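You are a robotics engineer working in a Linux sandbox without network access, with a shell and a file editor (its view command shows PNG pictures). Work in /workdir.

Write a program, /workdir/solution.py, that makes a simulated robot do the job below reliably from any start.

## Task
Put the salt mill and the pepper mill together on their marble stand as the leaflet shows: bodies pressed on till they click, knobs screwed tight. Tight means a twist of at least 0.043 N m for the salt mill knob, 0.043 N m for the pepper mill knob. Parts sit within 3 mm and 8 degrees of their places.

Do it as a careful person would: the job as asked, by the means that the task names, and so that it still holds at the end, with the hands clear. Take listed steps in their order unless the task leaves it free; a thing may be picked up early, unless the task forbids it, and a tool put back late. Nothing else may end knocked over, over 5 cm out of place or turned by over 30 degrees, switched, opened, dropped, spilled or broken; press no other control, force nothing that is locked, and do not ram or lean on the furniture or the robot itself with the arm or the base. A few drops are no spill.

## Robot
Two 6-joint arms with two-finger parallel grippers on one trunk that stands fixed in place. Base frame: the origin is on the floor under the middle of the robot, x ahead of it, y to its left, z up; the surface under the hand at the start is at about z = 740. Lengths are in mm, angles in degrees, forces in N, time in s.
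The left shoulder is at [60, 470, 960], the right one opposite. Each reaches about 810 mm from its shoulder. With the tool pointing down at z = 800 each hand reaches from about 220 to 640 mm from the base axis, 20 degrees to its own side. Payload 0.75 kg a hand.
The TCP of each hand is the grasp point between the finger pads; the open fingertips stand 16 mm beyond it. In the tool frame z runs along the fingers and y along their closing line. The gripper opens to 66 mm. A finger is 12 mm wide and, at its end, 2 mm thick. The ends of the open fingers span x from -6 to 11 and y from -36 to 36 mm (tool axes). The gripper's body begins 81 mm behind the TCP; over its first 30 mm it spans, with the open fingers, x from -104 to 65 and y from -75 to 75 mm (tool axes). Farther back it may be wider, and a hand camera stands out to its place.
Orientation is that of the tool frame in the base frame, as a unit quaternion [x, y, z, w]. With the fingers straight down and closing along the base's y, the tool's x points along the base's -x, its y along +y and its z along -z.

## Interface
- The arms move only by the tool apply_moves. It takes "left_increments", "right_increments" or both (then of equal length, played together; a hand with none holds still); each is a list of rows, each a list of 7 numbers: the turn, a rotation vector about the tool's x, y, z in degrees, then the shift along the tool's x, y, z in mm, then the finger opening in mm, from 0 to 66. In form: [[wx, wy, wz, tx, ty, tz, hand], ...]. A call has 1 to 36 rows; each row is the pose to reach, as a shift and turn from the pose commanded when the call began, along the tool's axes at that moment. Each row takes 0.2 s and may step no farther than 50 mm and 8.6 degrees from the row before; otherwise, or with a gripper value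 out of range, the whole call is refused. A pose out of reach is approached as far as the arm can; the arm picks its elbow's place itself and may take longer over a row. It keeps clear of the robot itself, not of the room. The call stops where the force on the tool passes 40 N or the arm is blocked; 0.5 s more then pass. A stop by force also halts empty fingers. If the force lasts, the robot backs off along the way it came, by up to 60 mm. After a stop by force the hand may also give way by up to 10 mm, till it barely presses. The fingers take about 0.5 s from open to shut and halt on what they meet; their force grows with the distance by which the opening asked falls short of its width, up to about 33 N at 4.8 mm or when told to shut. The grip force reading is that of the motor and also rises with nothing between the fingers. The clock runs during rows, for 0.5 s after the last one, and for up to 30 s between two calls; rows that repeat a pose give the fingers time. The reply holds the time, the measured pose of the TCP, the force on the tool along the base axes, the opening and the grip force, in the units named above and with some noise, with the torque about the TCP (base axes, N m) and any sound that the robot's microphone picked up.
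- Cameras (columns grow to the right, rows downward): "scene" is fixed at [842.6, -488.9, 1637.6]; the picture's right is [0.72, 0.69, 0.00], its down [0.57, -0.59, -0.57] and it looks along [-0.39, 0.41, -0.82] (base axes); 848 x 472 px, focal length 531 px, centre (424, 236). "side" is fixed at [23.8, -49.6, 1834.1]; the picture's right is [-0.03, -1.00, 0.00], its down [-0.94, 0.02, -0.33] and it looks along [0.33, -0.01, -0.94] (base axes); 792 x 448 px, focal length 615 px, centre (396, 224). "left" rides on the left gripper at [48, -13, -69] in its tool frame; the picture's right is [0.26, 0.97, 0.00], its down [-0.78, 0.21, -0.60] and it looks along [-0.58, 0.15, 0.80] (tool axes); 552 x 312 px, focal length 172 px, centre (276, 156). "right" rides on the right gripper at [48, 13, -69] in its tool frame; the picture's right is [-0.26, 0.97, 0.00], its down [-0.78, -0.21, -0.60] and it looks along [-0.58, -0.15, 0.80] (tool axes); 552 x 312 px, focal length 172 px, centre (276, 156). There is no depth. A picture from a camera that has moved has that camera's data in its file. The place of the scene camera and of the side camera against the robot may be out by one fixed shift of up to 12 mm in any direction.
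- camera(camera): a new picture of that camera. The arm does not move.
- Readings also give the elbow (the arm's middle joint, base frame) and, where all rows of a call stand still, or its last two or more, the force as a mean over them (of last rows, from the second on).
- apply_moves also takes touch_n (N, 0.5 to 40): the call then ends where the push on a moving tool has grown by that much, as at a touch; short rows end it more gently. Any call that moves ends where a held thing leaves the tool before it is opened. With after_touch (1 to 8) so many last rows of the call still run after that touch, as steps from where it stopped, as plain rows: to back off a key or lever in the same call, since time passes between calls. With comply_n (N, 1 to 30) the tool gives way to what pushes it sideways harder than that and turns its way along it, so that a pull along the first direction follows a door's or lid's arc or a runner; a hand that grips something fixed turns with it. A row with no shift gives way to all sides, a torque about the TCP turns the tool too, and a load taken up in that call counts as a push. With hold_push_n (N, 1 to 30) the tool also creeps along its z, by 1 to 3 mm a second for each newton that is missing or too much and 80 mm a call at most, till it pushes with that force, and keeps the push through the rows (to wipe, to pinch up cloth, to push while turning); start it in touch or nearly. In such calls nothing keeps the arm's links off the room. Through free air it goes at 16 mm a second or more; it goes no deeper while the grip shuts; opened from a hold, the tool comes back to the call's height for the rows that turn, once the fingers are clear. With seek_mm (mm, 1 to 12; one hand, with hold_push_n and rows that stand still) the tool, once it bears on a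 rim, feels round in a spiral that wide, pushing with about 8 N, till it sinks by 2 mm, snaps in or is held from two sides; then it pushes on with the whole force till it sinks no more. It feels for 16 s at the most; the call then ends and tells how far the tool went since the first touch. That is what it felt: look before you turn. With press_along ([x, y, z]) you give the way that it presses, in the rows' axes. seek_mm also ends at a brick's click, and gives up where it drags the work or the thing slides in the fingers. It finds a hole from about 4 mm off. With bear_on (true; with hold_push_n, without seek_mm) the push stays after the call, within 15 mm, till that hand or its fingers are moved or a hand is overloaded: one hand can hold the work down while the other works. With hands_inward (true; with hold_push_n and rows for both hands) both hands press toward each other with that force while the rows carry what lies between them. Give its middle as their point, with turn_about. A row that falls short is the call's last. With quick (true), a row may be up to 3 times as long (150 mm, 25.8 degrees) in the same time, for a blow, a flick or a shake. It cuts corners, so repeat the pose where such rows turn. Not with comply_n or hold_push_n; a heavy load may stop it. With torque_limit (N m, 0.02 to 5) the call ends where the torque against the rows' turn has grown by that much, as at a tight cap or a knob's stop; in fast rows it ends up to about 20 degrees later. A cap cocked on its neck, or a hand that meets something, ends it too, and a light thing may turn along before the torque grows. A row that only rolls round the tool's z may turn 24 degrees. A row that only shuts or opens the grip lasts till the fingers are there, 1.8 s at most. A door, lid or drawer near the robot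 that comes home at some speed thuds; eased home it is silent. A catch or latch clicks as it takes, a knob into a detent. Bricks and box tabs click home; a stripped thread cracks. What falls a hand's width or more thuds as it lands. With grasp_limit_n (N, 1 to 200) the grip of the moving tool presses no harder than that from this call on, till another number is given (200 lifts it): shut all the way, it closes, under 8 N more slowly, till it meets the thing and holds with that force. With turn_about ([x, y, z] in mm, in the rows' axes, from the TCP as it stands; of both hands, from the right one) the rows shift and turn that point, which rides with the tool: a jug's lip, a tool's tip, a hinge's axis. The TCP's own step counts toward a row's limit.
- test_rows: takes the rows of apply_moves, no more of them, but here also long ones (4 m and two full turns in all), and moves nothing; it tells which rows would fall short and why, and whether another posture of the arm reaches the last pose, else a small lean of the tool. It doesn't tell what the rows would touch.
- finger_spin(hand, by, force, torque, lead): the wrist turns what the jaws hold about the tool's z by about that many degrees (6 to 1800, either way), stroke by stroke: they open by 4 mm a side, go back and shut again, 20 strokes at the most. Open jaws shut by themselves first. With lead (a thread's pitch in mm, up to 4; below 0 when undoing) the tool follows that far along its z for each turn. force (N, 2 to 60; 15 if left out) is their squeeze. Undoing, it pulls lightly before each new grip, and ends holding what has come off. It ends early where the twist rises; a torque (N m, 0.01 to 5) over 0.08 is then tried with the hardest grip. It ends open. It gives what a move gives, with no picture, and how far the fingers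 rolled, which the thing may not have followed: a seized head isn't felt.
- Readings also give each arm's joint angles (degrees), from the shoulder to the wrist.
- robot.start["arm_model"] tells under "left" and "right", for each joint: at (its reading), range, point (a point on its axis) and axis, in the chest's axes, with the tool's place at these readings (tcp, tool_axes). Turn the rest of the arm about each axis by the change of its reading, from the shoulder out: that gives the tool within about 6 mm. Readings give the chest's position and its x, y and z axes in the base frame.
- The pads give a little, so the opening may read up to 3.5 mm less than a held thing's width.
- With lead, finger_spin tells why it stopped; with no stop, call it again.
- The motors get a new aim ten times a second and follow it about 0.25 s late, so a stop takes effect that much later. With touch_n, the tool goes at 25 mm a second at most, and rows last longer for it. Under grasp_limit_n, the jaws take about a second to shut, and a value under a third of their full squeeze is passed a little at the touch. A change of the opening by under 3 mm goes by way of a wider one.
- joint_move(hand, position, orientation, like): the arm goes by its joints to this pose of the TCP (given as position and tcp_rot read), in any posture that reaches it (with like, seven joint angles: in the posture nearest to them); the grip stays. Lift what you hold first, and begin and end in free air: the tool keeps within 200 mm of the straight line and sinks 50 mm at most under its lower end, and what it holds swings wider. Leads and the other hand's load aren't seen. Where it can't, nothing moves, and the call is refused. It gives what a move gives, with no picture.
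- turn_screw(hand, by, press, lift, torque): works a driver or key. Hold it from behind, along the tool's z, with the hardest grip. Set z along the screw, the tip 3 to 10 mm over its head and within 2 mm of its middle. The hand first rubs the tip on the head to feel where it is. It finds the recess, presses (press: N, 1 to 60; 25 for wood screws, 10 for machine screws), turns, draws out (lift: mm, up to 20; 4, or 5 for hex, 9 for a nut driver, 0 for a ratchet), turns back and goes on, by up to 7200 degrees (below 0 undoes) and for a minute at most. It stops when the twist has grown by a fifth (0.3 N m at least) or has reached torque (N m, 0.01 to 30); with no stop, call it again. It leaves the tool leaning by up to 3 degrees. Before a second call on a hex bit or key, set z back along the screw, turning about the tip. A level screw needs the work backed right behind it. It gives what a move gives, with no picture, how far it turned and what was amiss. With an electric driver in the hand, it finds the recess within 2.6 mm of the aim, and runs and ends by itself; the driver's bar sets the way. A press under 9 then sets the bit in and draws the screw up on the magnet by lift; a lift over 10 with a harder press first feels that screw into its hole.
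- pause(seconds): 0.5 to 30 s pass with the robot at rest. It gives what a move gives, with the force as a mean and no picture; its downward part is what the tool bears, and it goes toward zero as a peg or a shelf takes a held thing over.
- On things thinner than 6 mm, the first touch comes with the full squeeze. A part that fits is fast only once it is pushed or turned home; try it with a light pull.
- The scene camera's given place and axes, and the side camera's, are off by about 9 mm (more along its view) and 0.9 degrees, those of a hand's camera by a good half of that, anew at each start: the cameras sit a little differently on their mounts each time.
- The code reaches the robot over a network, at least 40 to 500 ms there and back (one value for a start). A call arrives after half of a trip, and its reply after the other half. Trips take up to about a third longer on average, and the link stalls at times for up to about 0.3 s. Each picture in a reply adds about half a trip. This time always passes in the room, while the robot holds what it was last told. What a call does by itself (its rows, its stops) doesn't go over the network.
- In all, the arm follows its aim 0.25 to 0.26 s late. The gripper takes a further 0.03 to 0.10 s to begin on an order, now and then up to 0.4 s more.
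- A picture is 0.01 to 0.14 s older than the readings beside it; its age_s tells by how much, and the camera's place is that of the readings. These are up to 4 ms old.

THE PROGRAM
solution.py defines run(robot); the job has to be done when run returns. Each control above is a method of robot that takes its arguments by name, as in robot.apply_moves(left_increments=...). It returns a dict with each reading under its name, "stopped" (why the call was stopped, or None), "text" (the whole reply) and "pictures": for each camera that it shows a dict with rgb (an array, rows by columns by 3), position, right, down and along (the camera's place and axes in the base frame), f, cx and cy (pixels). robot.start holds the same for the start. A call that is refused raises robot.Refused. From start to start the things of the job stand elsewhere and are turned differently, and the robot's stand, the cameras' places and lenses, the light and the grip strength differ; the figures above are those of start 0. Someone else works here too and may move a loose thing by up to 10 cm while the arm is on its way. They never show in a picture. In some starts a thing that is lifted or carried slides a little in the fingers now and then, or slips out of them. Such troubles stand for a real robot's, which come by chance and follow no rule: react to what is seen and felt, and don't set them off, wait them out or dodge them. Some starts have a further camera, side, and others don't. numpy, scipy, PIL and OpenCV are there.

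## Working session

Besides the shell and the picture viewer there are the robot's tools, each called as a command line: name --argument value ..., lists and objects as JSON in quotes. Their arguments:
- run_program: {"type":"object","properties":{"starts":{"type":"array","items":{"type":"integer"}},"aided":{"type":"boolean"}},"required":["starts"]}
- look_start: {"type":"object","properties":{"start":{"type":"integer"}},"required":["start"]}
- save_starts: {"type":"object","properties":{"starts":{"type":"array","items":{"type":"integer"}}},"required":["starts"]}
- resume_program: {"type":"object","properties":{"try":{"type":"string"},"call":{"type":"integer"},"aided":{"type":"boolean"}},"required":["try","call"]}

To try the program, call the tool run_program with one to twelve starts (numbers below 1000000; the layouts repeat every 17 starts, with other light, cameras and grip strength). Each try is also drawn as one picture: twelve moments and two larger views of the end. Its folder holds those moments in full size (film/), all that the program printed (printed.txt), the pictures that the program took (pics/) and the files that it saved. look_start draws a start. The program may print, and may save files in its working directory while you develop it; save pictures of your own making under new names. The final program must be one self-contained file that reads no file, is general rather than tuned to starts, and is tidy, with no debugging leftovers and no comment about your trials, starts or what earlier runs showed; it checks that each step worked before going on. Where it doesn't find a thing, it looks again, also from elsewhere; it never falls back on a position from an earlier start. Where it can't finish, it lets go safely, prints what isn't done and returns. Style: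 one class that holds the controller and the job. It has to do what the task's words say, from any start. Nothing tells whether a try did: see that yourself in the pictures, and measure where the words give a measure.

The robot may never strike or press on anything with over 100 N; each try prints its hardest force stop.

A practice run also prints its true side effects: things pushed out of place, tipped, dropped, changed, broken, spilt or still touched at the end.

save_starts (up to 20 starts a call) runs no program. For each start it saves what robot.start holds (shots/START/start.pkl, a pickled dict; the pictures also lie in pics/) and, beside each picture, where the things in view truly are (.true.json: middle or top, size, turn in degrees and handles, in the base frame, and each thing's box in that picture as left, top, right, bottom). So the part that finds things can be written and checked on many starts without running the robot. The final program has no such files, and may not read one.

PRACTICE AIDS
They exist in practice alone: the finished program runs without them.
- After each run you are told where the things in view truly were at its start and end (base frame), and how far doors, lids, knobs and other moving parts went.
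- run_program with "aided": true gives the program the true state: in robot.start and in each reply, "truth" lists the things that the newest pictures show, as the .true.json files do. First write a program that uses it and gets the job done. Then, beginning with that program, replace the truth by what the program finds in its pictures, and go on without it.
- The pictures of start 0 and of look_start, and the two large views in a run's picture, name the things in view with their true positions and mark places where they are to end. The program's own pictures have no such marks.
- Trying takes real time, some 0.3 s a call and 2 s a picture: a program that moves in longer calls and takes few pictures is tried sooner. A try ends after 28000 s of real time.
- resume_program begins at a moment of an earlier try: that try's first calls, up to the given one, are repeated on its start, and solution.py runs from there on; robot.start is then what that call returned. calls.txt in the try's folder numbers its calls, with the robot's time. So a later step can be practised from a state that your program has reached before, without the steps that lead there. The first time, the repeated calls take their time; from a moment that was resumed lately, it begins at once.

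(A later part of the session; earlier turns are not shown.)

```bash
cd /workdir/dev; wc -l src/*.py; cat build.py; cat src/a_geom.py src/b_shape.py
```

```text
   199 src/a_geom.py
   421 src/b_shape.py
   120 src/c_core.py
   120 src/d_move.py
   403 src/e_see.py
   238 src/f_plan.py
   465 src/g_job.py
  1966 total
import glob,sys
src=''.join(open(f).read()+('' if i<1 else '\n') for i,f in enumerate(sorted(glob.glob('/workdir/dev/src/*.py'))))
import re
src=re.sub(r'\n{3,}(?=    )','\n\n',src); src=re.sub(r'\n{4,}','\n\n\n',src).rstrip('\n')+'\n'
if 'clean' not in sys.argv:
    src="import os\nos.environ['OMP_NUM_THREADS']=os.environ['OPENBLAS_NUM_THREADS']='1'\n"+src+open('/workdir/dev/trace.py').read()+''.join(open('/workdir/dev/'+f).read() for f in sys.argv[1:] if f.endswith('.py'))
compile(src,'solution.py','exec'); open('/workdir/solution.py','w').write(src); print(len(src.splitlines()),'lines')
"""Assembles a salt mill and a pepper mill on their marble stand.

Lengths are in mm, angles in degrees, poses are 4 x 4 matrices in the base frame.

The hand cameras find the parts by their outlines. One Kalman filter holds the errors of the arms,
of the cameras and of every thing, so that each picture calibrates the robot and places the parts.
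"""
import functools
import itertools
import math
import re
from types import SimpleNamespace as Record

import cv2
import numpy as np
from scipy.optimize import LinearConstraint, milp
from scipy.spatial import cKDTree
from scipy.spatial.transform import Rotation

RAD = np.pi / 180
UP = np.array([0.0, 0.0, 1.0])


# ---------------------------------------------------------------- poses

def turn(vector):
    """Rotation matrix of a rotation vector."""
    return Rotation.from_rotvec(np.asarray(vector, float) * RAD).as_matrix()


def turn_of(matrix):
    """Rotation vector of a rotation matrix."""
    return Rotation.from_matrix(matrix).as_rotvec() / RAD


def about(axis, angle):
    """Rotation matrices about the coordinate axis 0, 1 or 2."""
    angle = np.asarray(angle, float) * RAD
    i, j = (axis + 1) % 3, (axis + 2) % 3
    out = np.zeros(angle.shape + (3, 3))
    out[..., axis, axis] = 1
    out[..., i, i] = out[..., j, j] = np.cos(angle)
    out[..., j, i] = np.sin(angle)
    out[..., i, j] = -out[..., j, i]
    return out


def pose(place=(0, 0, 0), axes=np.eye(3)):
    place = np.asarray(place, float)
    out = np.zeros(np.broadcast_shapes(place.shape[:-1], axes.shape[:-2]) + (4, 4))
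    out[..., :3, :3], out[..., :3, 3], out[..., 3, 3] = axes, place, 1
    return out


def invert(frame):
    axes = np.swapaxes(frame[..., :3, :3], -1, -2)
    return pose(-(axes @ frame[..., :3, 3:])[..., 0], axes)


def apply(frame, points):
    """Points given in a frame (or in each of several), in the parent's coordinates."""
    points = np.asarray(points)
    if points.ndim == 1:
        return frame[..., :3, :3] @ points + frame[..., :3, 3]
    return points @ np.swapaxes(frame[..., :3, :3], -1, -2) + frame[..., None, :3, 3]


def shifted(frame, shift):
    """A pose moved along the base axes."""
    return pose(shift) @ frame


def twist(step):
    """The pose of a small step: three shifts and three turns."""
    return pose(step[..., :3], turn(step[..., 3:]))


def twist_of(frame):
    return np.r_[frame[:3, 3], turn_of(frame[:3, :3])]


def carry_over(frame):
    """Matrix that takes a small step of a parent to the step that a frame fixed in it makes."""
    back = frame[:3, :3].T
    out = np.zeros((6, 6))
    out[:3, :3] = out[3:, 3:] = back
    out[:3, 3:] = back @ np.cross(np.eye(3), frame[:3, 3]).T * RAD
    return out


def norm(vectors):
    return np.sqrt((np.asarray(vectors) ** 2).sum(-1))


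def unit(vectors):
    return vectors / (norm(vectors)[..., None] + 1e-12)


def lean(frame):
    """Angle between the z of a pose and the vertical."""
    return np.arccos(np.clip(frame[..., 2, 2], -1, 1)) / RAD


def upright(frame):
    """The smallest rotation that stands the z of a pose upright."""
    return turn(unit(np.cross(frame[:3, 2] + [1e-9, 0, 0], UP)) * lean(frame))


def pointing(heading, tilt):
    """Tool axes with the fingers down, raised by the tilt towards the heading."""
    return about(2, heading) @ about(1, 180 - np.asarray(tilt, float))


def grid(*axes):
    """All combinations of some values, as one flat array for each."""
    return [a.ravel() for a in np.meshgrid(*axes, indexing="ij")]


# ---------------------------------------------------------------- arms

SHOULDERS = {"left": np.array([60.0, 470.0, 960.0]), "right": np.array([60.0, -470.0, 960.0])}
UPPER_ARM, FOREARM, HAND = 305.94, 300.0, 199.6
# Joints: waist, shoulder, elbow, forearm roll, wrist pitch, hand roll.
JOINT_LOW = np.array([-175, -92.7, -9.3, -175, -105, -175])
JOINT_HIGH = np.array([175, 81.3, 166.7, 175, 126, 175])
JOINT_ZERO = np.array([0, 11.31, -11.31, 0, 0, 0])
JOINT_SIGN = {"left": np.array([-1, 1, 1, -1, 1, -1]), "right": np.ones(6)}


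def chain(side, joints):
    """Tool pose, the places of elbow and wrist, and the joints' axes."""
    waist, shoulder, elbow, roll, pitch, spin = np.moveaxis(joints, -1, 0)
    base = about(2, waist)
    fore = base @ about(1, shoulder + elbow - 90) @ about(0, roll)
    axes = fore @ about(1, pitch) @ about(0, spin) @ about(1, 90)
    middle = SHOULDERS[side] + UPPER_ARM * (base @ about(1, shoulder))[..., 2]
    wrist = middle + FOREARM * fore[..., 0]
    hinges = [base[..., 2], base[..., 1], base[..., 1], fore[..., 0], fore[..., 1], axes[..., 2]]
    return Record(tool=pose(wrist + HAND * axes[..., 2], axes), elbow=middle, wrist=wrist,
                  hinges=np.stack(hinges, -2))


def jacobian(side, joints, point):
    """How a point on the tool shifts and the tool turns, in base axes, for a degree of each joint."""
    arm = chain(side, joints)
    pivots = np.array([SHOULDERS[side]] * 2 + [arm.elbow] + [arm.wrist] * 3)
    return np.vstack([np.cross(arm.hinges, point - pivots).T * RAD, arm.hinges.T])


def solve(side, tool, bend):
    """Joint angles for tool poses, with the wrist bent down (1) or up (-1), and the arm's stretch."""
    axes = tool[..., :3, :3]
    wrist = tool[..., :3, 3] - HAND * axes[..., 2] - SHOULDERS[side]
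    out, height, stretch = norm(wrist[..., :2]), wrist[..., 2], norm(wrist)
    waist = np.arctan2(wrist[..., 1], wrist[..., 0]) / RAD
    cosine = (UPPER_ARM ** 2 + stretch ** 2 - FOREARM ** 2) / (2 * UPPER_ARM * stretch)
    shoulder = np.arctan2(out, height) - np.arccos(np.clip(cosine, -1, 1))
    slope = np.arctan2(UPPER_ARM * np.cos(shoulder) - height, out - UPPER_ARM * np.sin(shoulder))
    m = about(1, -slope / RAD) @ about(2, -waist) @ axes @ about(1, -90)
    angles = [waist * RAD, shoulder, slope - shoulder + np.pi / 2,
              np.arctan2(bend * m[..., 1, 0], -bend * m[..., 2, 0]),
              bend * np.arccos(np.clip(m[..., 0, 0], -1, 1)),
              np.arctan2(bend * m[..., 0, 1], bend * m[..., 0, 2])]
    return np.stack(angles, -1) / RAD, stretch


def joint_lag(side, joints):
    """Reading less command of each joint, when it has risen and when it has fallen."""
    arm = chain(side, joints)
    out = about(2, joints[0])[:, 0]
    upper, fore, hand = np.sin(joints[1] * RAD), arm.hinges[3] @ out, arm.hinges[5] @ out
    shoulder, elbow = 0.35 * upper + 0.35 * fore + 0.1 * hand, 0.8 * fore + 0.2 * hand
    pitch, roll = 0.3 * np.cross(arm.hinges[5], -UP) @ arm.hinges[4:2:-1].T
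    return np.array([[-0.1, 0.7 * shoulder - 0.14, -0.08, roll - 0.2, pitch - 0.22, -0.2],
                     [0.1, 3.4 * shoulder - 0.2, 1.2 * elbow, roll + 0.2, pitch + 0.22, 0.2]])


def strain(joints, stretch):
    """How awkward a posture is; infinite if the arm cannot work in it."""
    room, pitch = np.minimum(joints - JOINT_LOW, JOINT_HIGH - joints).min(-1), joints[..., 4]
    cost = (np.maximum(stretch - 540, 0) / 40) ** 3 + (np.maximum(35 - np.abs(pitch), 0) / 12) ** 2
    cost += (np.maximum(18 - room, 0) / 10) ** 2 + 0.7 * (pitch < 0) + (joints[..., 3] / 110) ** 2
    return np.where((room > 3) & (stretch < 601) & (np.abs(pitch) > 12), cost, np.inf)


JOINT_SETS = np.stack(grid(*[(0, 1)] * 6), 1)[1:]
REVERSAL_SPREAD = np.array([0.05, 0.2, 0.15, 0.08, 0.08, 0.1])
PLAY_LIMIT = np.array([0.4, 1.2, 0.8, 0.6, 0.6, 0.6])
JOINT_SPREAD = np.array([1.3, 0.7, 0.8, 2.3, 1.6, 2.3])
FLEX_SPREAD = np.array([0.9, 0.9, 0.9, 0.2, 0.2, 0.2])
READING_SPREAD = np.array([0.15, 0.15, 0.15, 0.05, 0.05, 0.05])
FLEX_RANGE = np.array([60, 40, 40, 90, 90, 120])
MOUNT_SPREAD = np.array([3.2, 3.2, 7.5, 0.45, 0.45, 0.45])


def camera_pose(picture):
    axes = np.array([picture["right"], picture["down"], picture["along"]]).T
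    return pose(picture["position"], Rotation.from_matrix(axes).as_matrix())


# ---------------------------------------------------------------- shapes

def lathe(section):
    """A round solid, from its half section (radius, height), listed counter-clockwise."""
    corners = np.array(section, float)
    sides = np.roll(corners, -1, 0) - corners
    normals = unit(sides[:, ::-1] * [1, -1])
    before = np.roll(normals, 1, 0)
    bends = np.arctan2(before[:, 0] * normals[:, 1] - before[:, 1] * normals[:, 0], (before * normals).sum(1))
    radius, height = corners.max(0)
    cells = np.zeros((int(height * 4) + 17, int(radius * 4) + 9), np.uint8)
    filled = np.where(corners[:, :1] > 0, corners, corners - [2, 0])
    cv2.fillPoly(cells, [np.round((filled * 4 + [0, 8]) * 16).astype(np.int32)], 1, shift=4)
    return Record(corners=corners, sides=sides, normals=normals, before=before, bends=bends / RAD,
                  radius=radius, height=height, core=cv2.erode(cells, np.ones((3, 3))) > 0,
                  husk=cv2.dilate(cells, np.ones((7, 7))) > 0, outlines={})


def within(cells, points):
    """Which points lie in the cells of a round solid's section."""
    radius = np.minimum(np.hypot(points[..., 0], points[..., 1]) * 4 + 0.5, cells.shape[1] - 1)
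    height = np.clip(points[..., 2] * 4 + 8.5, 0, cells.shape[0] - 1)
    return cells[height.astype(int), radius.astype(int)]


def lathe_outline(solid, eye, gap):
    """Points on the rims and flanks that an eye sees of a round solid; their tangents and normals."""
    off = math.hypot(eye[0], eye[1])
    key = (round(math.atan2(off, eye[2]) / RAD / 3), round(8 * math.log(math.hypot(off, eye[2]))), round(4 * math.log(gap)))
    if key not in solid.outlines:
        rounded = about(1, 3 * key[0] + 0.01)[:, 2] * math.exp(key[1] / 8)
        solid.outlines[key] = trace_outline(solid, rounded, math.exp(key[2] / 4))
    return solid.outlines[key] @ about(2, math.atan2(eye[1], eye[0]) / RAD).T


def trace_outline(solid, eye, gap):
    """The same for an eye in the plane of x and z."""
    off = abs(eye[0])
    radius, height = solid.corners.T
    counts = np.where(radius > 0, np.maximum(np.round(np.pi * radius / gap), 3) * 2, 0).astype(int)
    rim, angle = spread_out(counts)
    sight = np.c_[off * np.cos(2 * np.pi * angle) - radius[rim], eye[2] - height[rim]]
    first, second = (solid.before[rim] * sight).sum(1) > 0, (solid.normals[rim] * sight).sum(1) > 0
    seen = (first != second) & (solid.bends[rim] > 0) | first & second & (np.abs(solid.bends[rim]) > 50)
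    rim, angle = rim[seen], 2 * np.pi * angle[seen]

    rise = eye[2] - height
    cosine = (solid.normals[:, 0] * radius - solid.normals[:, 1] * rise) / (solid.normals[:, 0] * off + 1e-9)
    length = np.abs(solid.sides[:, 1] * off - solid.sides[:, 0] * rise * cosine) / np.hypot(off, rise)
    grazed = (solid.normals[:, 0] > 1e-3) & (np.abs(cosine) < 1)
    flank, share = spread_out(np.where(grazed, np.round(length / gap), 0).astype(int))
    half = np.arccos(cosine[flank])
    flank, share = np.tile(flank, 2), np.tile(share, 2)

    angle = np.r_[angle, half, -half]
    cos, sin = np.cos(angle), np.sin(angle)
    points, tangents, normals = (np.c_[flat[:, 0] * cos, flat[:, 0] * sin, flat[:, 1]] for flat in (
        np.r_[solid.corners[rim], solid.corners[flank] + share[:, None] * solid.sides[flank]],
        solid.sides[np.r_[rim, flank]], np.r_[solid.before[rim] + solid.normals[rim], solid.normals[flank]]))
    tangents[:len(rim)] = np.c_[-sin, cos, 0 * cos][:len(rim)]
    steps = RAY_STEPS[RAY_STEPS < max(2 * solid.radius, solid.height)]
    hidden = within(solid.core, points[:, None] + unit(eye - points)[:, None] * steps[:, None]).any(1)
    return np.stack([points, unit(tangents), normals])[:, ~hidden]


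def spread_out(counts):
    """For so many evenly spaced points on each of some curves: the curve and the share of its length."""
    which = np.repeat(np.arange(len(counts)), counts)
    return which, (np.arange(len(which)) - (np.cumsum(counts) - counts)[which] + 0.5) / counts[which]


def shape(solids=(), lines=(), box=None):
    """Round solids, each with its place; straight edges; and a bounding box.

    An edge is its start, its end, the way out of the shape, and the way that an eye must lie to see it.
    """
    lines = np.array(lines, float).reshape(-1, 4, 3)
    ends = lines[:, :2].reshape(-1, 3)
    return Record(bounds=None if box is None else np.stack(grid(*box.T), 1), solids=solids, lines=lines, box=box, hulls=[ends], coiled=False, middle=ends.mean(0),
                  size=norm(ends - ends.mean(0)).max())


def part(*section, coiled=False, lying=90.0):
    """A shape that is one round solid. Its girth is the outer radius at each height."""
    solid = lathe(section)
    if coiled:
        solid.bends = np.sign(solid.bends)
    heights = np.arange(0.25, solid.height, 0.5)
    radii = np.array([np.nonzero(solid.husk[int(4 * z + 8)])[0].max(initial=3) / 4 - 0.75 for z in heights])
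    levels = np.unique(solid.corners[:, 1])
    circle = about(2, np.arange(0, 360, 20))[:, :, 0]
    hulls = [np.concatenate([circle * np.interp(z + inward, heights, radii) + UP * z for z, inward in ((low, 1), (high, -1))])
             for low, high in zip(levels, levels[1:])]
    skin = [circle[::2] * radii[i] + UP * heights[i] for i in np.linspace(2, len(radii) - 1, 2 + len(radii) // 20, dtype=int)]
    bounds = np.stack(grid([-solid.radius, solid.radius], [-solid.radius, solid.radius], [0, solid.height]), 1)
    return Record(skin=np.concatenate(skin), bounds=bounds, solids=[(np.zeros(3), solid)], lines=np.zeros((0, 4, 3)), box=None, hulls=hulls, coiled=coiled, lying=lying,
                  radius=solid.radius, height=solid.height, girth=(heights, radii),
                  middle=UP * solid.height / 2, size=np.hypot(solid.radius, solid.height / 2))


def plate(length, width, depth, corner, solids=()):
    """A slab below the origin, with rounded corners."""
    half, lines = np.array([length, width, 0]) / 2, []
    for out in np.array([[1, 0, 0], [0, 1, 0], [-1, 0, 0], [0, -1, 0]]):
        along = np.cross(UP, out) * (half - corner)
        ends = np.array([out * half - along, out * half + along])
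        lines += [[*ends, out + UP, UP], [*(ends - UP * depth), out - UP, out - 0.3 * UP]]
    return shape(solids, lines, np.array([-half - UP * depth, half]))


def outline(form, eye, gap):
    """Points on the edges that an eye sees of a shape, their tangents and their normals."""
< truncated lines 329-374 >
...- points[:, 2]), 0, 10)


def finger_shape(opening):
    ends = both_fingers(FINGER_EDGES[:, :2], opening)
    return shape(lines=[np.concatenate([end, FINGER_EDGES[:, 2:] * [1, sign, 1]], 1)
                        for end, sign in zip(ends, (1, -1))])


FINGER_EDGES = np.array([[(9.99, 2.48, 14.59), (16.6, 15.91, -17.55), (1, 1, 0.5), (0, 0, 0)],
                         [(8.0, 0.01, 15.64), (0.0, 0.04, 15.47), (0, -1, 1), (0, 0, 0)],
                         [(-1.08, 0.43, 11.7), (-20.68, 5.79, -41.38), (-1, -1, 0.3), (0, 0, 0)]])
FINGER = [loft((15.6, -0.5, 10, 0, 2.3), (-38, -20, 21, 5.4, 24)),
          loft((-38, -20, 21, 5.4, 24), (-48, -24, 30, 6.3, 25)),
          loft((-48, -24, 30, 6.3, 25), (-58, -24, 28, 7.3, 26)),
          loft((-58, -24, 22, 7.3, 26), (-72, -22, 22, 8, 27))]
PALM = [loft((-72, -20, 27, -76, 76), (-97, -20, 27, -76, 76)),
        loft((-84, -37, 10, -22, 22), (-130, -65, 30, -30, 30)),
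        loft((-88, -106, -65, -24, 24), (-132, -115, -65, -24, 24)),
        loft((-62, 40, 65, -26, 26), (-94, 30, 65, -26, 26)),
        loft((-130, -34, 34, -34, 34), (-225, -34, 34, -34, 34))]
RAY_STEPS = np.array([1, 2, 3, 4.5, 6, 8, 10, 12, 14.5, 17, 20, 23, 26, 30, 34, 38, 43, 48, 54, 60, 68, 76, 86, 96])

SHAPES = {
    "foot": part((0, 0), (26.2, 0), (27, 1), (27, 11.8), (20.3, 11.8), (20.3, 18), (17.8, 18), (17.8, 10), (3.1, 10),
                 (3.1, 2), (0, 2)),
    "shaft": part((0, 0), (2.5, 0), (2.5, 6.7), (11.6, 6.7), (6.4, 21.5), (3.9, 21.5), (3.9, 137), (2.3, 139),
                  (2.3, 155), (0, 155), lying=93.6),
    "ring": part((12.7, 0.4), (16.8, 0.4), (17, 18), (12.7, 18)),
    "spring": part((0, 0), (6.1, 0), (6.1, 22), (0, 22), coiled=True),
    "body": part((21, 0), (26.5, 0), (26.4, 12), (25.3, 22), (23.1, 35), (21.2, 48), (21.3, 58), (22.3, 68),
                 (23.9, 79), (25.3, 88), (24.4, 100), (13.6, 99.8), (13.6, 30), (21, 20)),
    "bush": part((3.9, 0), (13.5, 0), (13.5, 7.3), (19, 7.3), (19, 16), (3.9, 16)),
    "top": part((3.2, 0), (22.3, 0), (23.7, 8), (25.6, 16), (25.3, 20), (24.1, 25.4), (21.2, 29.5), (15.1, 32.7),
                (8, 34), (3.2, 34)),
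    "knob": part((0, 0), (6.7, 0), (8.4, 1.5), (8.4, 14.7), (5.5, 18.6), (0, 18.6)),
}
SEATS = {"salt": np.array([-52.0, 6.4, 0.0]), "pepper": np.array([52.0, 6.4, 0.0])}
SEAT_RIM = lathe([(28, 2), (30.8, 2), (30.8, 4.9), (28, 4.9)])
SHAPES["stand"] = plate(199.4, 99.4, 17.5, 4, [(place, SEAT_RIM) for place in SEATS.values()])
SHAPES["socket"] = part((0, 0), (14, 0), (14, 9), (0, 9))
SHAPES["seat"] = part(*SEAT_RIM.corners)
SHAPES["board"] = plate(270, 240, 12, 14)
SHAPES["leaflet"] = shape(lines=[[(0, -210, 0), (0, 210, 0), -UP, 0 * UP]]
                          + [[(0, y, 0), (0, y, 297), (0, y / 210, 0), 0 * UP] for y in (-210, 210)],
                          box=np.array([[0, -210, 0], [120, 210, 297]]))
LEAFLET_LEAN = 28.0
TABLE, BOARD_TOP, STAND_TOP = 740.0, 752.0, 758.0


# ---------------------------------------------------------------- pictures

def new_view(rgb, focal, centre, **more):
    """A picture as logarithmic brightness and colour, with a field of its edges' directions."""
    mix = np.float32([[1 / 3, 1 / 3, 1 / 3], [0.8, -0.8, 0], [0.3, 0.3, -0.6]])
    image = cv2.GaussianBlur(np.log(rgb.astype(np.float32) + 25) @ mix.T, (0, 0), 0.6)
    field, noise = edge_field(image)
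    return Record(rgb=rgb, image=image, noise=noise, field=field, focal=focal, centre=centre,
                  cover=np.full(image.shape[:2], np.inf, np.float32), **more)


def edge_field(image, noise=None):
    """The direction of the edges at each pixel, as long as they are clear, and the image's noise."""
    dx, dy = cv2.Sobel(image, cv2.CV_32F, 1, 0) / 8, cv2.Sobel(image, cv2.CV_32F, 0, 1) / 8
    xx, xy, yy = (cv2.GaussianBlur((a * b).sum(2), (0, 0), 0.6) for a, b in ((dx, dx), (dx, dy), (dy, dy)))
    noise = noise or float(np.sqrt(np.percentile((xx + yy)[:200:2, ::2], 35)))
    return np.dstack([xx - yy, 2 * xy]) / (xx + yy + (4 * noise) ** 2)[..., None], noise


def coil_view(view, depth):
    """A view in which wire coils at about that depth are solid and bright, and plain edges are gone."""
    size = max(5, 2 * round(2.5 * view.focal / depth) + 1)
    disc, light = cv2.getStructuringElement(cv2.MORPH_ELLIPSE, (size, size)), view.image[..., 0].copy()
    busy = cv2.morphologyEx(light, cv2.MORPH_CLOSE, disc) - cv2.morphologyEx(light, cv2.MORPH_OPEN, disc)
    image = np.dstack([cv2.GaussianBlur(np.minimum(4 * busy, 1), (0, 0), 0.8) / np.float32(1.414)] * 2)
    return Record(**{**vars(view), "image": image, "field": edge_field(image, 0.025)[0], "noise": 0.025, "clues": {}})


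def project(view, points):
    """Pixels of points given in the camera's axes."""
    scale = view.focal / np.maximum(points[..., 2], 3.0)
    return np.stack([view.centre[0] + points[..., 0] * scale, view.centre[1] + points[..., 1] * scale], -1)


def lookup(image, pixels):
    """An image's values at pixels; zero outside it."""
    flat = np.ascontiguousarray(pixels.reshape(-1, pixels.shape[-2], 2), np.float32)
    values = cv2.remap(image, flat, None, cv2.INTER_LINEAR, borderMode=cv2.BORDER_CONSTANT)
    return values.reshape(pixels.shape[:-1] + image.shape[2:])


def edges_of(view, form, local, spacing=2.5):
    """The edges that a shape with this pose in the camera's axes should make in a view."""
    middle = apply(local, form.middle)
    gap = spacing * max(middle[2], 60) / view.focal
    own, tangents, normals = outline(form, invert(local)[:3, 3], gap)
    points = apply(local, own)
    pixels = project(view, points)
    across = unit(project(view, points + 0.1 * tangents @ local[:3, :3].T) - pixels)[:, ::-1] * [1, -1]
    outward = project(view, points + 0.1 * normals @ local[:3, :3].T) - pixels
    across *= np.where((outward * across).sum(1) < 0, -1, 1)[:, None]
    return Record(own=own, points=points, pixels=pixels, across=across)


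def keep(edges, chosen):
    return Record(**{name: values[chosen] for name, values in vars(edges).items()})


def in_sight(view, pixels, depth):
    """Which pixels lie in the picture with no gripper in front of that depth."""
    height, width = view.cover.shape
    column, row = np.moveaxis(np.round(np.clip(pixels, 0, [width - 1, height - 1])).astype(int), -1, 0)
    inside = (column > 1) & (row > 1) & (column < width - 2) & (row < height - 2)
    return inside & (view.cover[row, column] > depth)


def point_rates(edges, local):
    """How the edges' points move before the camera with a small step of their shape (points, 3, 6)."""
    shifts = np.broadcast_to(local[:3, :3], (len(edges.own), 3, 3))
    return np.concatenate([shifts, np.cross(edges.own[:, None], shifts) * RAD], 2)


def pixel_rates(view, points, rates):
    """The same for their pixels (points, 2, 6)."""
    depth = points[:, 2, None, None]
    return (rates[:, :2] - points[:, :2, None] / depth * rates[:, 2:]) * view.focal / depth


def doubled(across):
    """Directions in the form of a view's field, which is the same for opposite ones."""
    return np.stack([across[..., 0] ** 2 - across[..., 1] ** 2, 2 * across[..., 0] * across[..., 1]], -1)


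def agreement(field, pixels, codes):
    """How well a field matches the edges' directions at their pixels."""
    values = lookup(field, pixels)
    return values[..., 0] * codes[..., 0] + values[..., 1] * codes[..., 1]


def best_step(view, field, points, codes, rates, spread, random):
    """Searches the likely steps of a shape for the one at which its edges match a field best."""
    sizes, axes = np.linalg.eigh(spread)
    root = axes * np.sqrt(np.maximum(sizes, 0))
    every = slice(None, None, 1 + len(codes) // 90)
    moves, points, codes = rates[every] @ root, points[every], codes[every]
    shifts = pixel_rates(view, points, moves).reshape(-1, 6)
    effect, ways = np.linalg.eigh(shifts.T @ shifts / len(points))
    effect = np.sqrt(np.maximum(effect, 1e-9))
    tries, blur = np.zeros((1, 6)), max(effect[-1] / 3, 0.7)
    scale, count = 1.3 * (effect > 0.3), 1500 if effect[-1] > 2 else 300
    while True:
        around = random.standard_normal((len(tries), count // len(tries), 6)) * scale @ ways.T
        tries = np.r_[tries, (tries[:, None] + around).reshape(-1, 6)]
        soft = cv2.GaussianBlur(field, (0, 0), blur) if blur > 0.8 else field
        pixels = project(view, points + (tries @ moves.reshape(-1, 6).T).reshape(len(tries), -1, 3))
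        match = agreement(soft, pixels, codes).mean(1)
        score = match / max(match.max(), 0.02) - 0.012 * (tries ** 2).sum(1)
        tries = tries[np.argsort(-score)[:10]]
        if blur < 0.5:
            return root @ tries[0]
        scale, blur, count = np.minimum(1.2 * blur / effect, 0.6) * (effect > 0.3), blur / 1.6, 500


def find_edges(view, edges, window):
    """How far across each expected edge the picture's edge lies, and how clear that is."""
    reach = np.arange(-window - 1, window + 1.01, 0.5)
    along = edges.across[:, ::-1] * [1, -1]
    strip = lookup(view.image, edges.pixels[:, None, None] + along[:, None, None] * np.array([-1.2, 0, 1.2])[:, None, None]
                   + edges.across[:, None, None] * reach[:, None])
    change = strip[:, :, 2:] - strip[:, :, :-2]
    slope, reach = norm(change.mean(1)), reach[2:-2]
    peaks = (slope[:, 1:-1] >= slope[:, 2:]) & (slope[:, 1:-1] > slope[:, :-2])
    worth = peaks * slope[:, 1:-1] / (slope[:, 1:-1] + 4 * view.noise) * np.exp(-(reach / window) ** 2)
    best, each = worth.argmax(1), np.arange(len(worth))
    low, top, high = (slope[each, best + i] for i in range(3))
    offsets = reach[best] + 0.25 * (low - high) / np.minimum(low - 2 * top + high, -1e-9)
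    turned = agreement(view.field, (edges.pixels + edges.across * reach[best, None])[None], doubled(edges.across))[0]
    return np.clip(offsets, -window, window), (worth[each, best] > 0) * np.clip(1.3 * turned, 0, 1)


def weigh_edges(rates, across, offsets, weights):
    """Information on a shape's step from its edges' offsets, allowing for errors that edges share."""
    rows = np.c_[rates, across, np.ones(len(rates))]
    weights = weights / (0.3 ** 2 * max(1, weights.sum() / 30))
    information, pull = rows.T @ (rows * weights[:, None]), rows.T @ (weights * offsets)
    shared = information[:6, 6:] @ np.linalg.inv(information[6:, 6:] + np.diag([0.12 ** -2] * 2 + [0.2 ** -2]))
    return information[:6, :6] - shared @ information[6:, :6], pull[:6] - shared @ pull[6:]


def headings_at(tilt, count):
    """Tilts of one size about evenly spread level axes."""
    return tilt * about(2, np.arange(count) * 360 / count)[:, :2, 0]


STANDING = np.r_[np.zeros((1, 2)), headings_at(22, 6)]
REST_TILTS = {"foot": STANDING, "top": STANDING, "bush": STANDING, "shaft": headings_at(90, 36),
              "body": np.r_[STANDING, headings_at(90, 18)], "knob": np.r_[STANDING, headings_at(90, 8)],
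              "ring": np.r_[STANDING, headings_at(90, 12)[:6]], "spring": np.r_[STANDING[:1], headings_at(90, 12)[:6]]}
# Radius and height of a circle on each part; its brightness and yellowness against the table, for each mill.
TONES = {"foot": ((23, 12), (0.08, -0.02), (-1.03, -0.04)), "shaft": ((7, 15), (-0.1, 0.05), (-0.9, 0.03)),
         "ring": ((15, 18), (0.1, -0.03), (-0.73, -0.02)), "spring": ((3, 11), (-0.47, 0.02), (-0.47, 0.02)),
         "body": ((12, 50), (-0.15, 0.06), (-1.05, 0.07)), "bush": ((12, 16), (-0.32, -0.04), (-0.32, -0.04)),
         "top": ((18, 26), (0.14, -0.01), (-1.03, 0.06)), "knob": ((5, 13), (-0.22, 0.0), (-0.57, 0.35))}
AREA = np.array([[236, 740], [-630, 630]])


# The leaflet's steps. Each part is gripped at "hold" above its bottom, where it is "width" across. The other heights
# are those of its bottom above the stand: it ends at "rest", the fingers let it go at "release", and the free hand
# looks at "watch". On its way down it passes "gates": a height, what it meets there, and how far off it may be.
ROD_TIP, ROD_SHOULDER = 157, 140
PARTS = {
    "foot": Record(hold=13, width=53.1, rest=0, release=2.8, watch=10, gates=[(5, "stand", 0.5)]),
    "shaft": Record(hold=80, width=5.0, rest=2, release=2, watch=20, gates=[(9.5, "foot", 0.35)]),
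    "ring": Record(hold=11, width=32.9, rest=10, release=27, watch=30, gates=[(ROD_TIP, "shaft", 4)]),
    "spring": Record(hold=13, width=11.9, rest=23, release=37, watch=157,
                     gates=[(ROD_TIP, "shaft", 1.2), (ROD_SHOULDER, "shaft", 0.8)]),
    "body": Record(hold=88, width=49.0, rest=12, release=12, watch=30,
                   gates=[(ROD_TIP, "shaft", 5), (28, "foot", 1.5), (18, "foot", 0.6)]),
    "bush": Record(hold=14, width=36.7, rest=105, release=108.5, watch=140,
                   gates=[(ROD_TIP, "shaft", 0.8), (ROD_SHOULDER, "shaft", 0.8), (112, "body", 0.8)]),
    "top": Record(hold=18, width=50.6, rest=113, release=113, watch=145,
                  gates=[(ROD_TIP, "shaft", 0.7), (ROD_SHOULDER, "shaft", 0.7)]),
    "knob": Record(hold=11, width=16.0, rest=152, release=152, watch=157, gates=[(ROD_TIP, "shaft", 0.45)]),
}
PINCH = pose([3, 0, 9])
GRASP_TILTS = np.array([-55, -45, -35, -25, -10, 0, 15, 25, 30, 35, 40, 45, 50, 55, 65, 75])
ALL_TILTS = np.array([-135, -120, -105, -90, -60, 60, 90, 105, 120, 135])
# How top and knob are gripped to screw them together; heights are above the top's bottom.
SCREWING = {"top": Record(height=17, tilts=(-90, -80, -70, 60, 70, 80, 90), flat=0.07, sense=1, opening=62, force=20),
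            "knob": Record(height=46, tilts=np.arange(-75, 76, 7.5), flat=0, sense=-1, opening=28, force=15)}
STROKE_STEP, GRIP_FORCE, AWKWARD = 7.5, 25, 25
# A thing is taken to be there from one match of its edges on, and to be gone below another.
PRESENT, GONE = 0.25, 0.1
STANDOFF, HOVER, LINK_RADIUS, ABOVE_ALL = 90, 30, 48, 930
# Places from which the left hand overlooks its side of the table: x, y, heading and tilt.
OUTLOOKS = np.array([(270, 440, 0, -20), (340, 470, 30, -15), (440, 450, -10, -15), (500, 400, -35, -5),
                     (490, 190, -15, 0), (420, 70, -45, 5), (300, 20, -60, -10), (290, 100, -40, -10),
                     (370, 160, 15, -10), (260, 200, -5, -25), (340, 300, -65, -15)])


def opening_for(kind):
    return min(66, max(round(PARTS[kind].width + 15), 30))


def grasps(height, heading, tilt):
    """Tool poses, in a round part's axes, that pinch it at a height."""
    return pose(UP * height, pointing(heading, tilt)) @ invert(PINCH)


def backed(tool, distance):
    """A tool pose drawn back along the fingers."""
    return tool @ pose(-UP * distance)


def retreat_from(tool):
    """The poses by which open fingers leave a part that they have put down."""
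    return [shifted(backed(tool, way), UP * 4) for way in (30, 70)]


def squared(frame):
    """The pose of a round part, turned about its axis so that its y is level."""
    return frame @ pose(axes=about(2, np.arctan2(frame[2, 1], frame[2, 0]) / RAD * (lean(frame) > 4)))
```

```bash
cd /workdir/dev; cat src/c_core.py src/d_move.py
```

```text
class MillJob:
    """Controller and job."""

    def __init__(self, robot):
        self.robot = robot
        self.nodes, self.things, self.lost, self.given_up, self.sounds = [], [], [], [], []
        self.floor = ABOVE_ALL
        self.cov = np.zeros((0, 0))
        self.random = np.random.default_rng(0)
        self.arms = [self.new_arm(side, robot.start) for side in SHOULDERS]
        self.read(robot.start)

    # ------------------------------------------------------------ the filter

    def new_node(self, kind, parent, local, spread, **more):
        """Adds a frame whose place in its parent is known as well as the spread says."""
        size = len(self.cov)
        self.cov = np.pad(self.cov, (0, 6))
        self.cov[size:, size:] = np.diag(np.square(spread))
        node = Record(kind=kind, parent=parent, local=local, at=slice(size, size + 6), **more)
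        self.nodes.append(node)
        return node

    def new_arm(self, side, reply):
        arm = self.new_node("arm", None, None, JOINT_SPREAD, side=side, offsets=np.zeros(6), held=None,
                            play=np.zeros((2, 6)), way=np.zeros(6), way_out=[], span=66, opening=66.0)
        read = self.read_pose(side, reply)
        arm.joints = solve(side, read, np.sign(reply[side + "_joint angles"][5]))[0]
        arm.aim = arm.joints.copy()
        arm.tool = self.new_node("tool", arm, np.eye(4), FLEX_SPREAD)
        arm.camera = self.new_node("camera", arm.tool, invert(read) @ camera_pose(reply["pictures"][side]), MOUNT_SPREAD)
        return arm

    def frame(self, node):
        """The best guess of a node's true pose."""
        return np.eye(4) if node is None else self.frame(node.parent) @ node.local

    def slope(self, node):
        """How a node's pose, in its own axes, depends on the filter's state."""
        out = np.zeros((6, len(self.cov)))
        if node is None:
            return out
        if node.kind == "arm":
            tool = self.frame(node)
            rates = jacobian(node.side, node.joints + node.offsets, tool[:3, 3])
            out[:, node.at] = np.kron(np.eye(2), tool[:3, :3].T) @ rates
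            return out
        out = carry_over(node.local) @ self.slope(node.parent)
        out[:, node.at] += np.eye(6)
        return out

    def relation(self, node, other):
        """A node's pose as seen from another, and how it depends on the state."""
        local = invert(self.frame(other)) @ self.frame(node)
        return local, self.slope(node) - carry_over(local) @ self.slope(other)

    def absorb(self, slope, information, pull):
        """Takes in a measurement, given in information form."""
        spread = self.cov @ slope.T
        gain = spread @ np.linalg.inv(np.eye(len(slope)) + information @ slope @ spread)
        step = gain @ pull
        self.cov -= gain @ information @ spread.T
        self.cov = (self.cov + self.cov.T) / 2
        for node in self.nodes:
            if node.kind == "arm":
                node.offsets = node.offsets + step[node.at]
                node.local = chain(node.side, node.joints + node.offsets).tool
            else:
                node.local = node.local @ twist(step[node.at])

    def attach(self, node, parent):
        """From now on the node moves with another parent."""
        node.local, slope = self.relation(node, parent)
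        node.parent = parent
        self.cov[node.at] = slope @ self.cov
        self.cov[:, node.at] = self.cov @ slope.T

    def reset(self, node, parent, local, spread):
        """Forgets what was known of a node and puts it somewhere."""
        node.parent, node.local = parent, local
        self.cov[node.at] = self.cov[:, node.at] = 0
        self.doubt(node, spread)

    def doubt(self, node, spread, pivot=np.eye(4)):
        """A node may have moved by this much, along and about the axes of a pivot given in its own frame."""
        spans = carry_over(invert(pivot)) * spread
        self.cov[node.at, node.at] += spans @ spans.T

    def centre_on(self, node, other, height, spread):
        """Takes in that the axes of two round things meet at a height above the origin of the first."""
        local, slope = self.relation(node, other)
        rows = (local[:3, :3] @ carry_over(pose(UP * height))[:3] @ slope)[:2]
        self.absorb(rows, np.eye(2) / spread ** 2, -apply(local, UP * height)[:2] / spread ** 2)

    # ------------------------------------------------------------ readings

    @staticmethod
    def read_pose(side, reply):
        return pose(reply[side + "_position"], Rotation.from_quat(reply[side + "_tcp_rot"]).as_matrix())

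    def read(self, reply):
        for arm in self.arms:
            side = arm.side
            bend = np.copysign(1, reply[side + "_joint angles"][5])
            self.read_joints(arm, solve(side, self.read_pose(side, reply), bend)[0])
            arm.width = reply[side + "_grip_width"]
            arm.force = np.array(reply[side + "_wrist_force"])
            arm.moment = np.array(reply[side + "_moment"])
        return reply

    def read_joints(self, arm, joints):
        """Takes a new reading; what the arm's flex was known to be fades as the posture changes."""
        keep = np.exp(-norm((joints - arm.joints) / FLEX_RANGE))
        arm.joints, arm.local = joints, chain(arm.side, joints + arm.offsets).tool
        arm.tool.local = twist(keep * twist_of(arm.tool.local))
        self.cov[arm.tool.at] *= keep
        self.cov[:, arm.tool.at] *= keep
        self.doubt(arm.tool, FLEX_SPREAD * np.sqrt(1 - keep ** 2))


    # ------------------------------------------------------------ moving

    def joints_for(self, arm, tools, bend=None):
        """The joint readings at which the tool truly has these poses, and how awkward each posture is."""
        bend = np.sign(arm.joints[4] + arm.offsets[4]) if bend is None else bend
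        joints, stretch = solve(arm.side, tools @ invert(arm.tool.local), bend)
        return joints - arm.offsets, strain(joints - arm.offsets, stretch)

    def aims_for(self, arm, path):
        """The commands that make the joints follow a path, in spite of their sag and friction."""
        aims, aim, last = [], arm.aim, arm.joints
        for joints in path:
            rising, falling = joint_lag(arm.side, joints) + arm.play
            moves = np.abs(joints - last) > 0.01
            aim = np.where(moves, joints - np.where(joints > last, rising, falling), aim)
            arm.way = np.where(moves, np.sign(joints - last), arm.way)
            last = np.where(moves, joints, last)
            aims.append(aim)
        return aims

    def learn_lag(self, arm, before):
        """Corrects the expected lag of each joint that has just moved freely."""
        for way, sign in enumerate((1, -1)):
            error = arm.joints - arm.aim - joint_lag(arm.side, arm.joints)[way] - arm.play[way]
            moved = (arm.way == sign) & (sign * (arm.joints - before) > 0.04)
            arm.play[way] = np.clip(arm.play[way] + 0.7 * moved * error, -PLAY_LIMIT, PLAY_LIMIT)

    def call(self, arm, name, **arguments):
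        """Moves an arm and notes what is heard; fails if the arm is stopped or loses what it holds."""
        reply = self.read(getattr(self.robot, name)(**arguments))
        self.sounds += re.findall("snap|pop", str(reply.get("heard")))
        if reply["stopped"]:
            arm.aim = arm.joints.copy()
        for hand in self.arms:
            if hand.held and hand.width < 0.8 * PARTS[hand.held.kind].width - 1.5:
                part, hand.held = hand.held, None
                self.lose(part)
                raise RuntimeError(f"the {part.kind} slipped out of the fingers")
        if reply["stopped"]:
            raise RuntimeError(reply["stopped"])

    def command(self, arm, aims, pace=20.0, **options):
        """Sends joint commands as rows that step no farther than the pace."""
        steps, last = [], arm.aim
        for aim in aims:
            ends = chain(arm.side, np.array([last, aim])).tool
            way = twist_of(invert(ends[0]) @ ends[1])
            count = int(max(norm(way[:3]) / pace, norm(way[3:]) / 7.5, np.abs(aim - last).max() / 12)) + 1
            steps += [last + (aim - last) * (i + 1) / count for i in range(count)]
            last = aim
        for first in range(0, len(steps), 36):
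            some = np.array(steps[first:first + 36])
            ways = invert(chain(arm.side, arm.aim).tool) @ chain(arm.side, some).tool
            rows = np.c_[turn_of(ways[:, :3, :3]), ways[:, :3, 3], np.full(len(some), arm.opening)]
            arm.aim = some[-1]
            self.call(arm, "apply_moves", **{arm.side + "_increments": rows.tolist()}, **options)

    def glide(self, arm, *goals, pace=20.0, free=True):
        """Takes the tool through some poses in straight lines."""
        frames, last = [], self.frame(arm.tool)
        for goal in goals:
            way, angle = goal[:3, 3] - last[:3, 3], turn_of(goal[:3, :3] @ last[:3, :3].T)
            count = int(max(norm(way) / (0.9 * pace), norm(angle) / 6)) + 1
            shares = np.arange(1, count + 1)[:, None] / count
            frames += list(pose(last[:3, 3] + shares * way, turn(shares * angle) @ last[:3, :3]))
            last = goal
        path = np.r_[[arm.joints], self.joints_for(arm, np.array(frames))[0]]
        if np.abs(np.diff(path, axis=0)).max() > 45:
            raise RuntimeError("the wrist cannot follow a straight line here")
        self.command(arm, self.aims_for(arm, path[1:]), pace)
        if free:
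            self.learn_lag(arm, path[max(len(path) - 4, 0)])

    def nudge(self, arm, frame, goal, scales, free=True):
        """Brings a frame that rides with the tool to a near goal, by the joints that will do it most exactly.

        The scales are the errors that count alike: sideways, in height, in lean and in spin.
        """
        weights = 1 / np.repeat(scales, [2, 1, 2, 1])
        wanted = weights * np.r_[goal[:3, 3] - frame[:3, 3], turn_of(goal[:3, :3] @ frame[:3, :3].T)]
        rates = weights[:, None] * jacobian(arm.side, arm.joints + arm.offsets, frame[:3, 3])
        used = rates * JOINT_SETS[:, None]
        steps = np.linalg.solve(used.swapaxes(1, 2) @ used + 0.05 * np.eye(6), (wanted @ used)[..., None])[..., 0]
        errors = JOINT_SETS * (np.where(steps * arm.way > 0, 0.3, 1) * REVERSAL_SPREAD + 0.05 * np.abs(steps))
        step = steps[(norm(steps @ rates.T - wanted) ** 2 + norm(errors * norm(rates.T)) ** 2).argmin()]
        before = arm.joints
        self.command(arm, self.aims_for(arm, [before + step]), 8.0)
        if free:
            self.learn_lag(arm, before)

    def swing(self, arm, joints, splits=2):
        """Goes through free air to another posture, each joint turning evenly."""
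        before, rest = arm.joints, arm.aim
        arm.aim = self.aims_for(arm, [joints])[0]
        tool = chain(arm.side, arm.aim).tool
        like = np.insert((arm.aim - JOINT_ZERO) * JOINT_SIGN[arm.side], 2, 0.0)
        try:
            self.call(arm, "joint_move", hand=arm.side, position=tool[:3, 3].tolist(), like=like.tolist(),
                      orientation=Rotation.from_matrix(tool[:3, :3]).as_quat().tolist())
            self.learn_lag(arm, before)
        except self.robot.Refused as refusal:
            arm.aim = rest
            if not splits:
                raise RuntimeError(str(refusal)) from None
            halfway = before + np.outer([0.5, 0.35, 0.65], joints - before)
            self.swing(arm, halfway[np.minimum(np.abs(halfway[:, 4]), 15).argmax()], splits - 1)
            self.swing(arm, joints, splits - 1)

    def relax(self, arm):
        """Takes the push off an arm without moving it."""
        arm.way = np.zeros(6)
        self.command(arm, [arm.joints - (joint_lag(arm.side, arm.joints) + arm.play).mean(0)])

    def grip(self, arm, opening, force=None):
        """Sets the fingers, with the arm at rest."""
        if opening != arm.opening:
            arm.opening = float(opening)
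            self.command(arm, [arm.aim], **({"grasp_limit_n": force} if force else {}))
```

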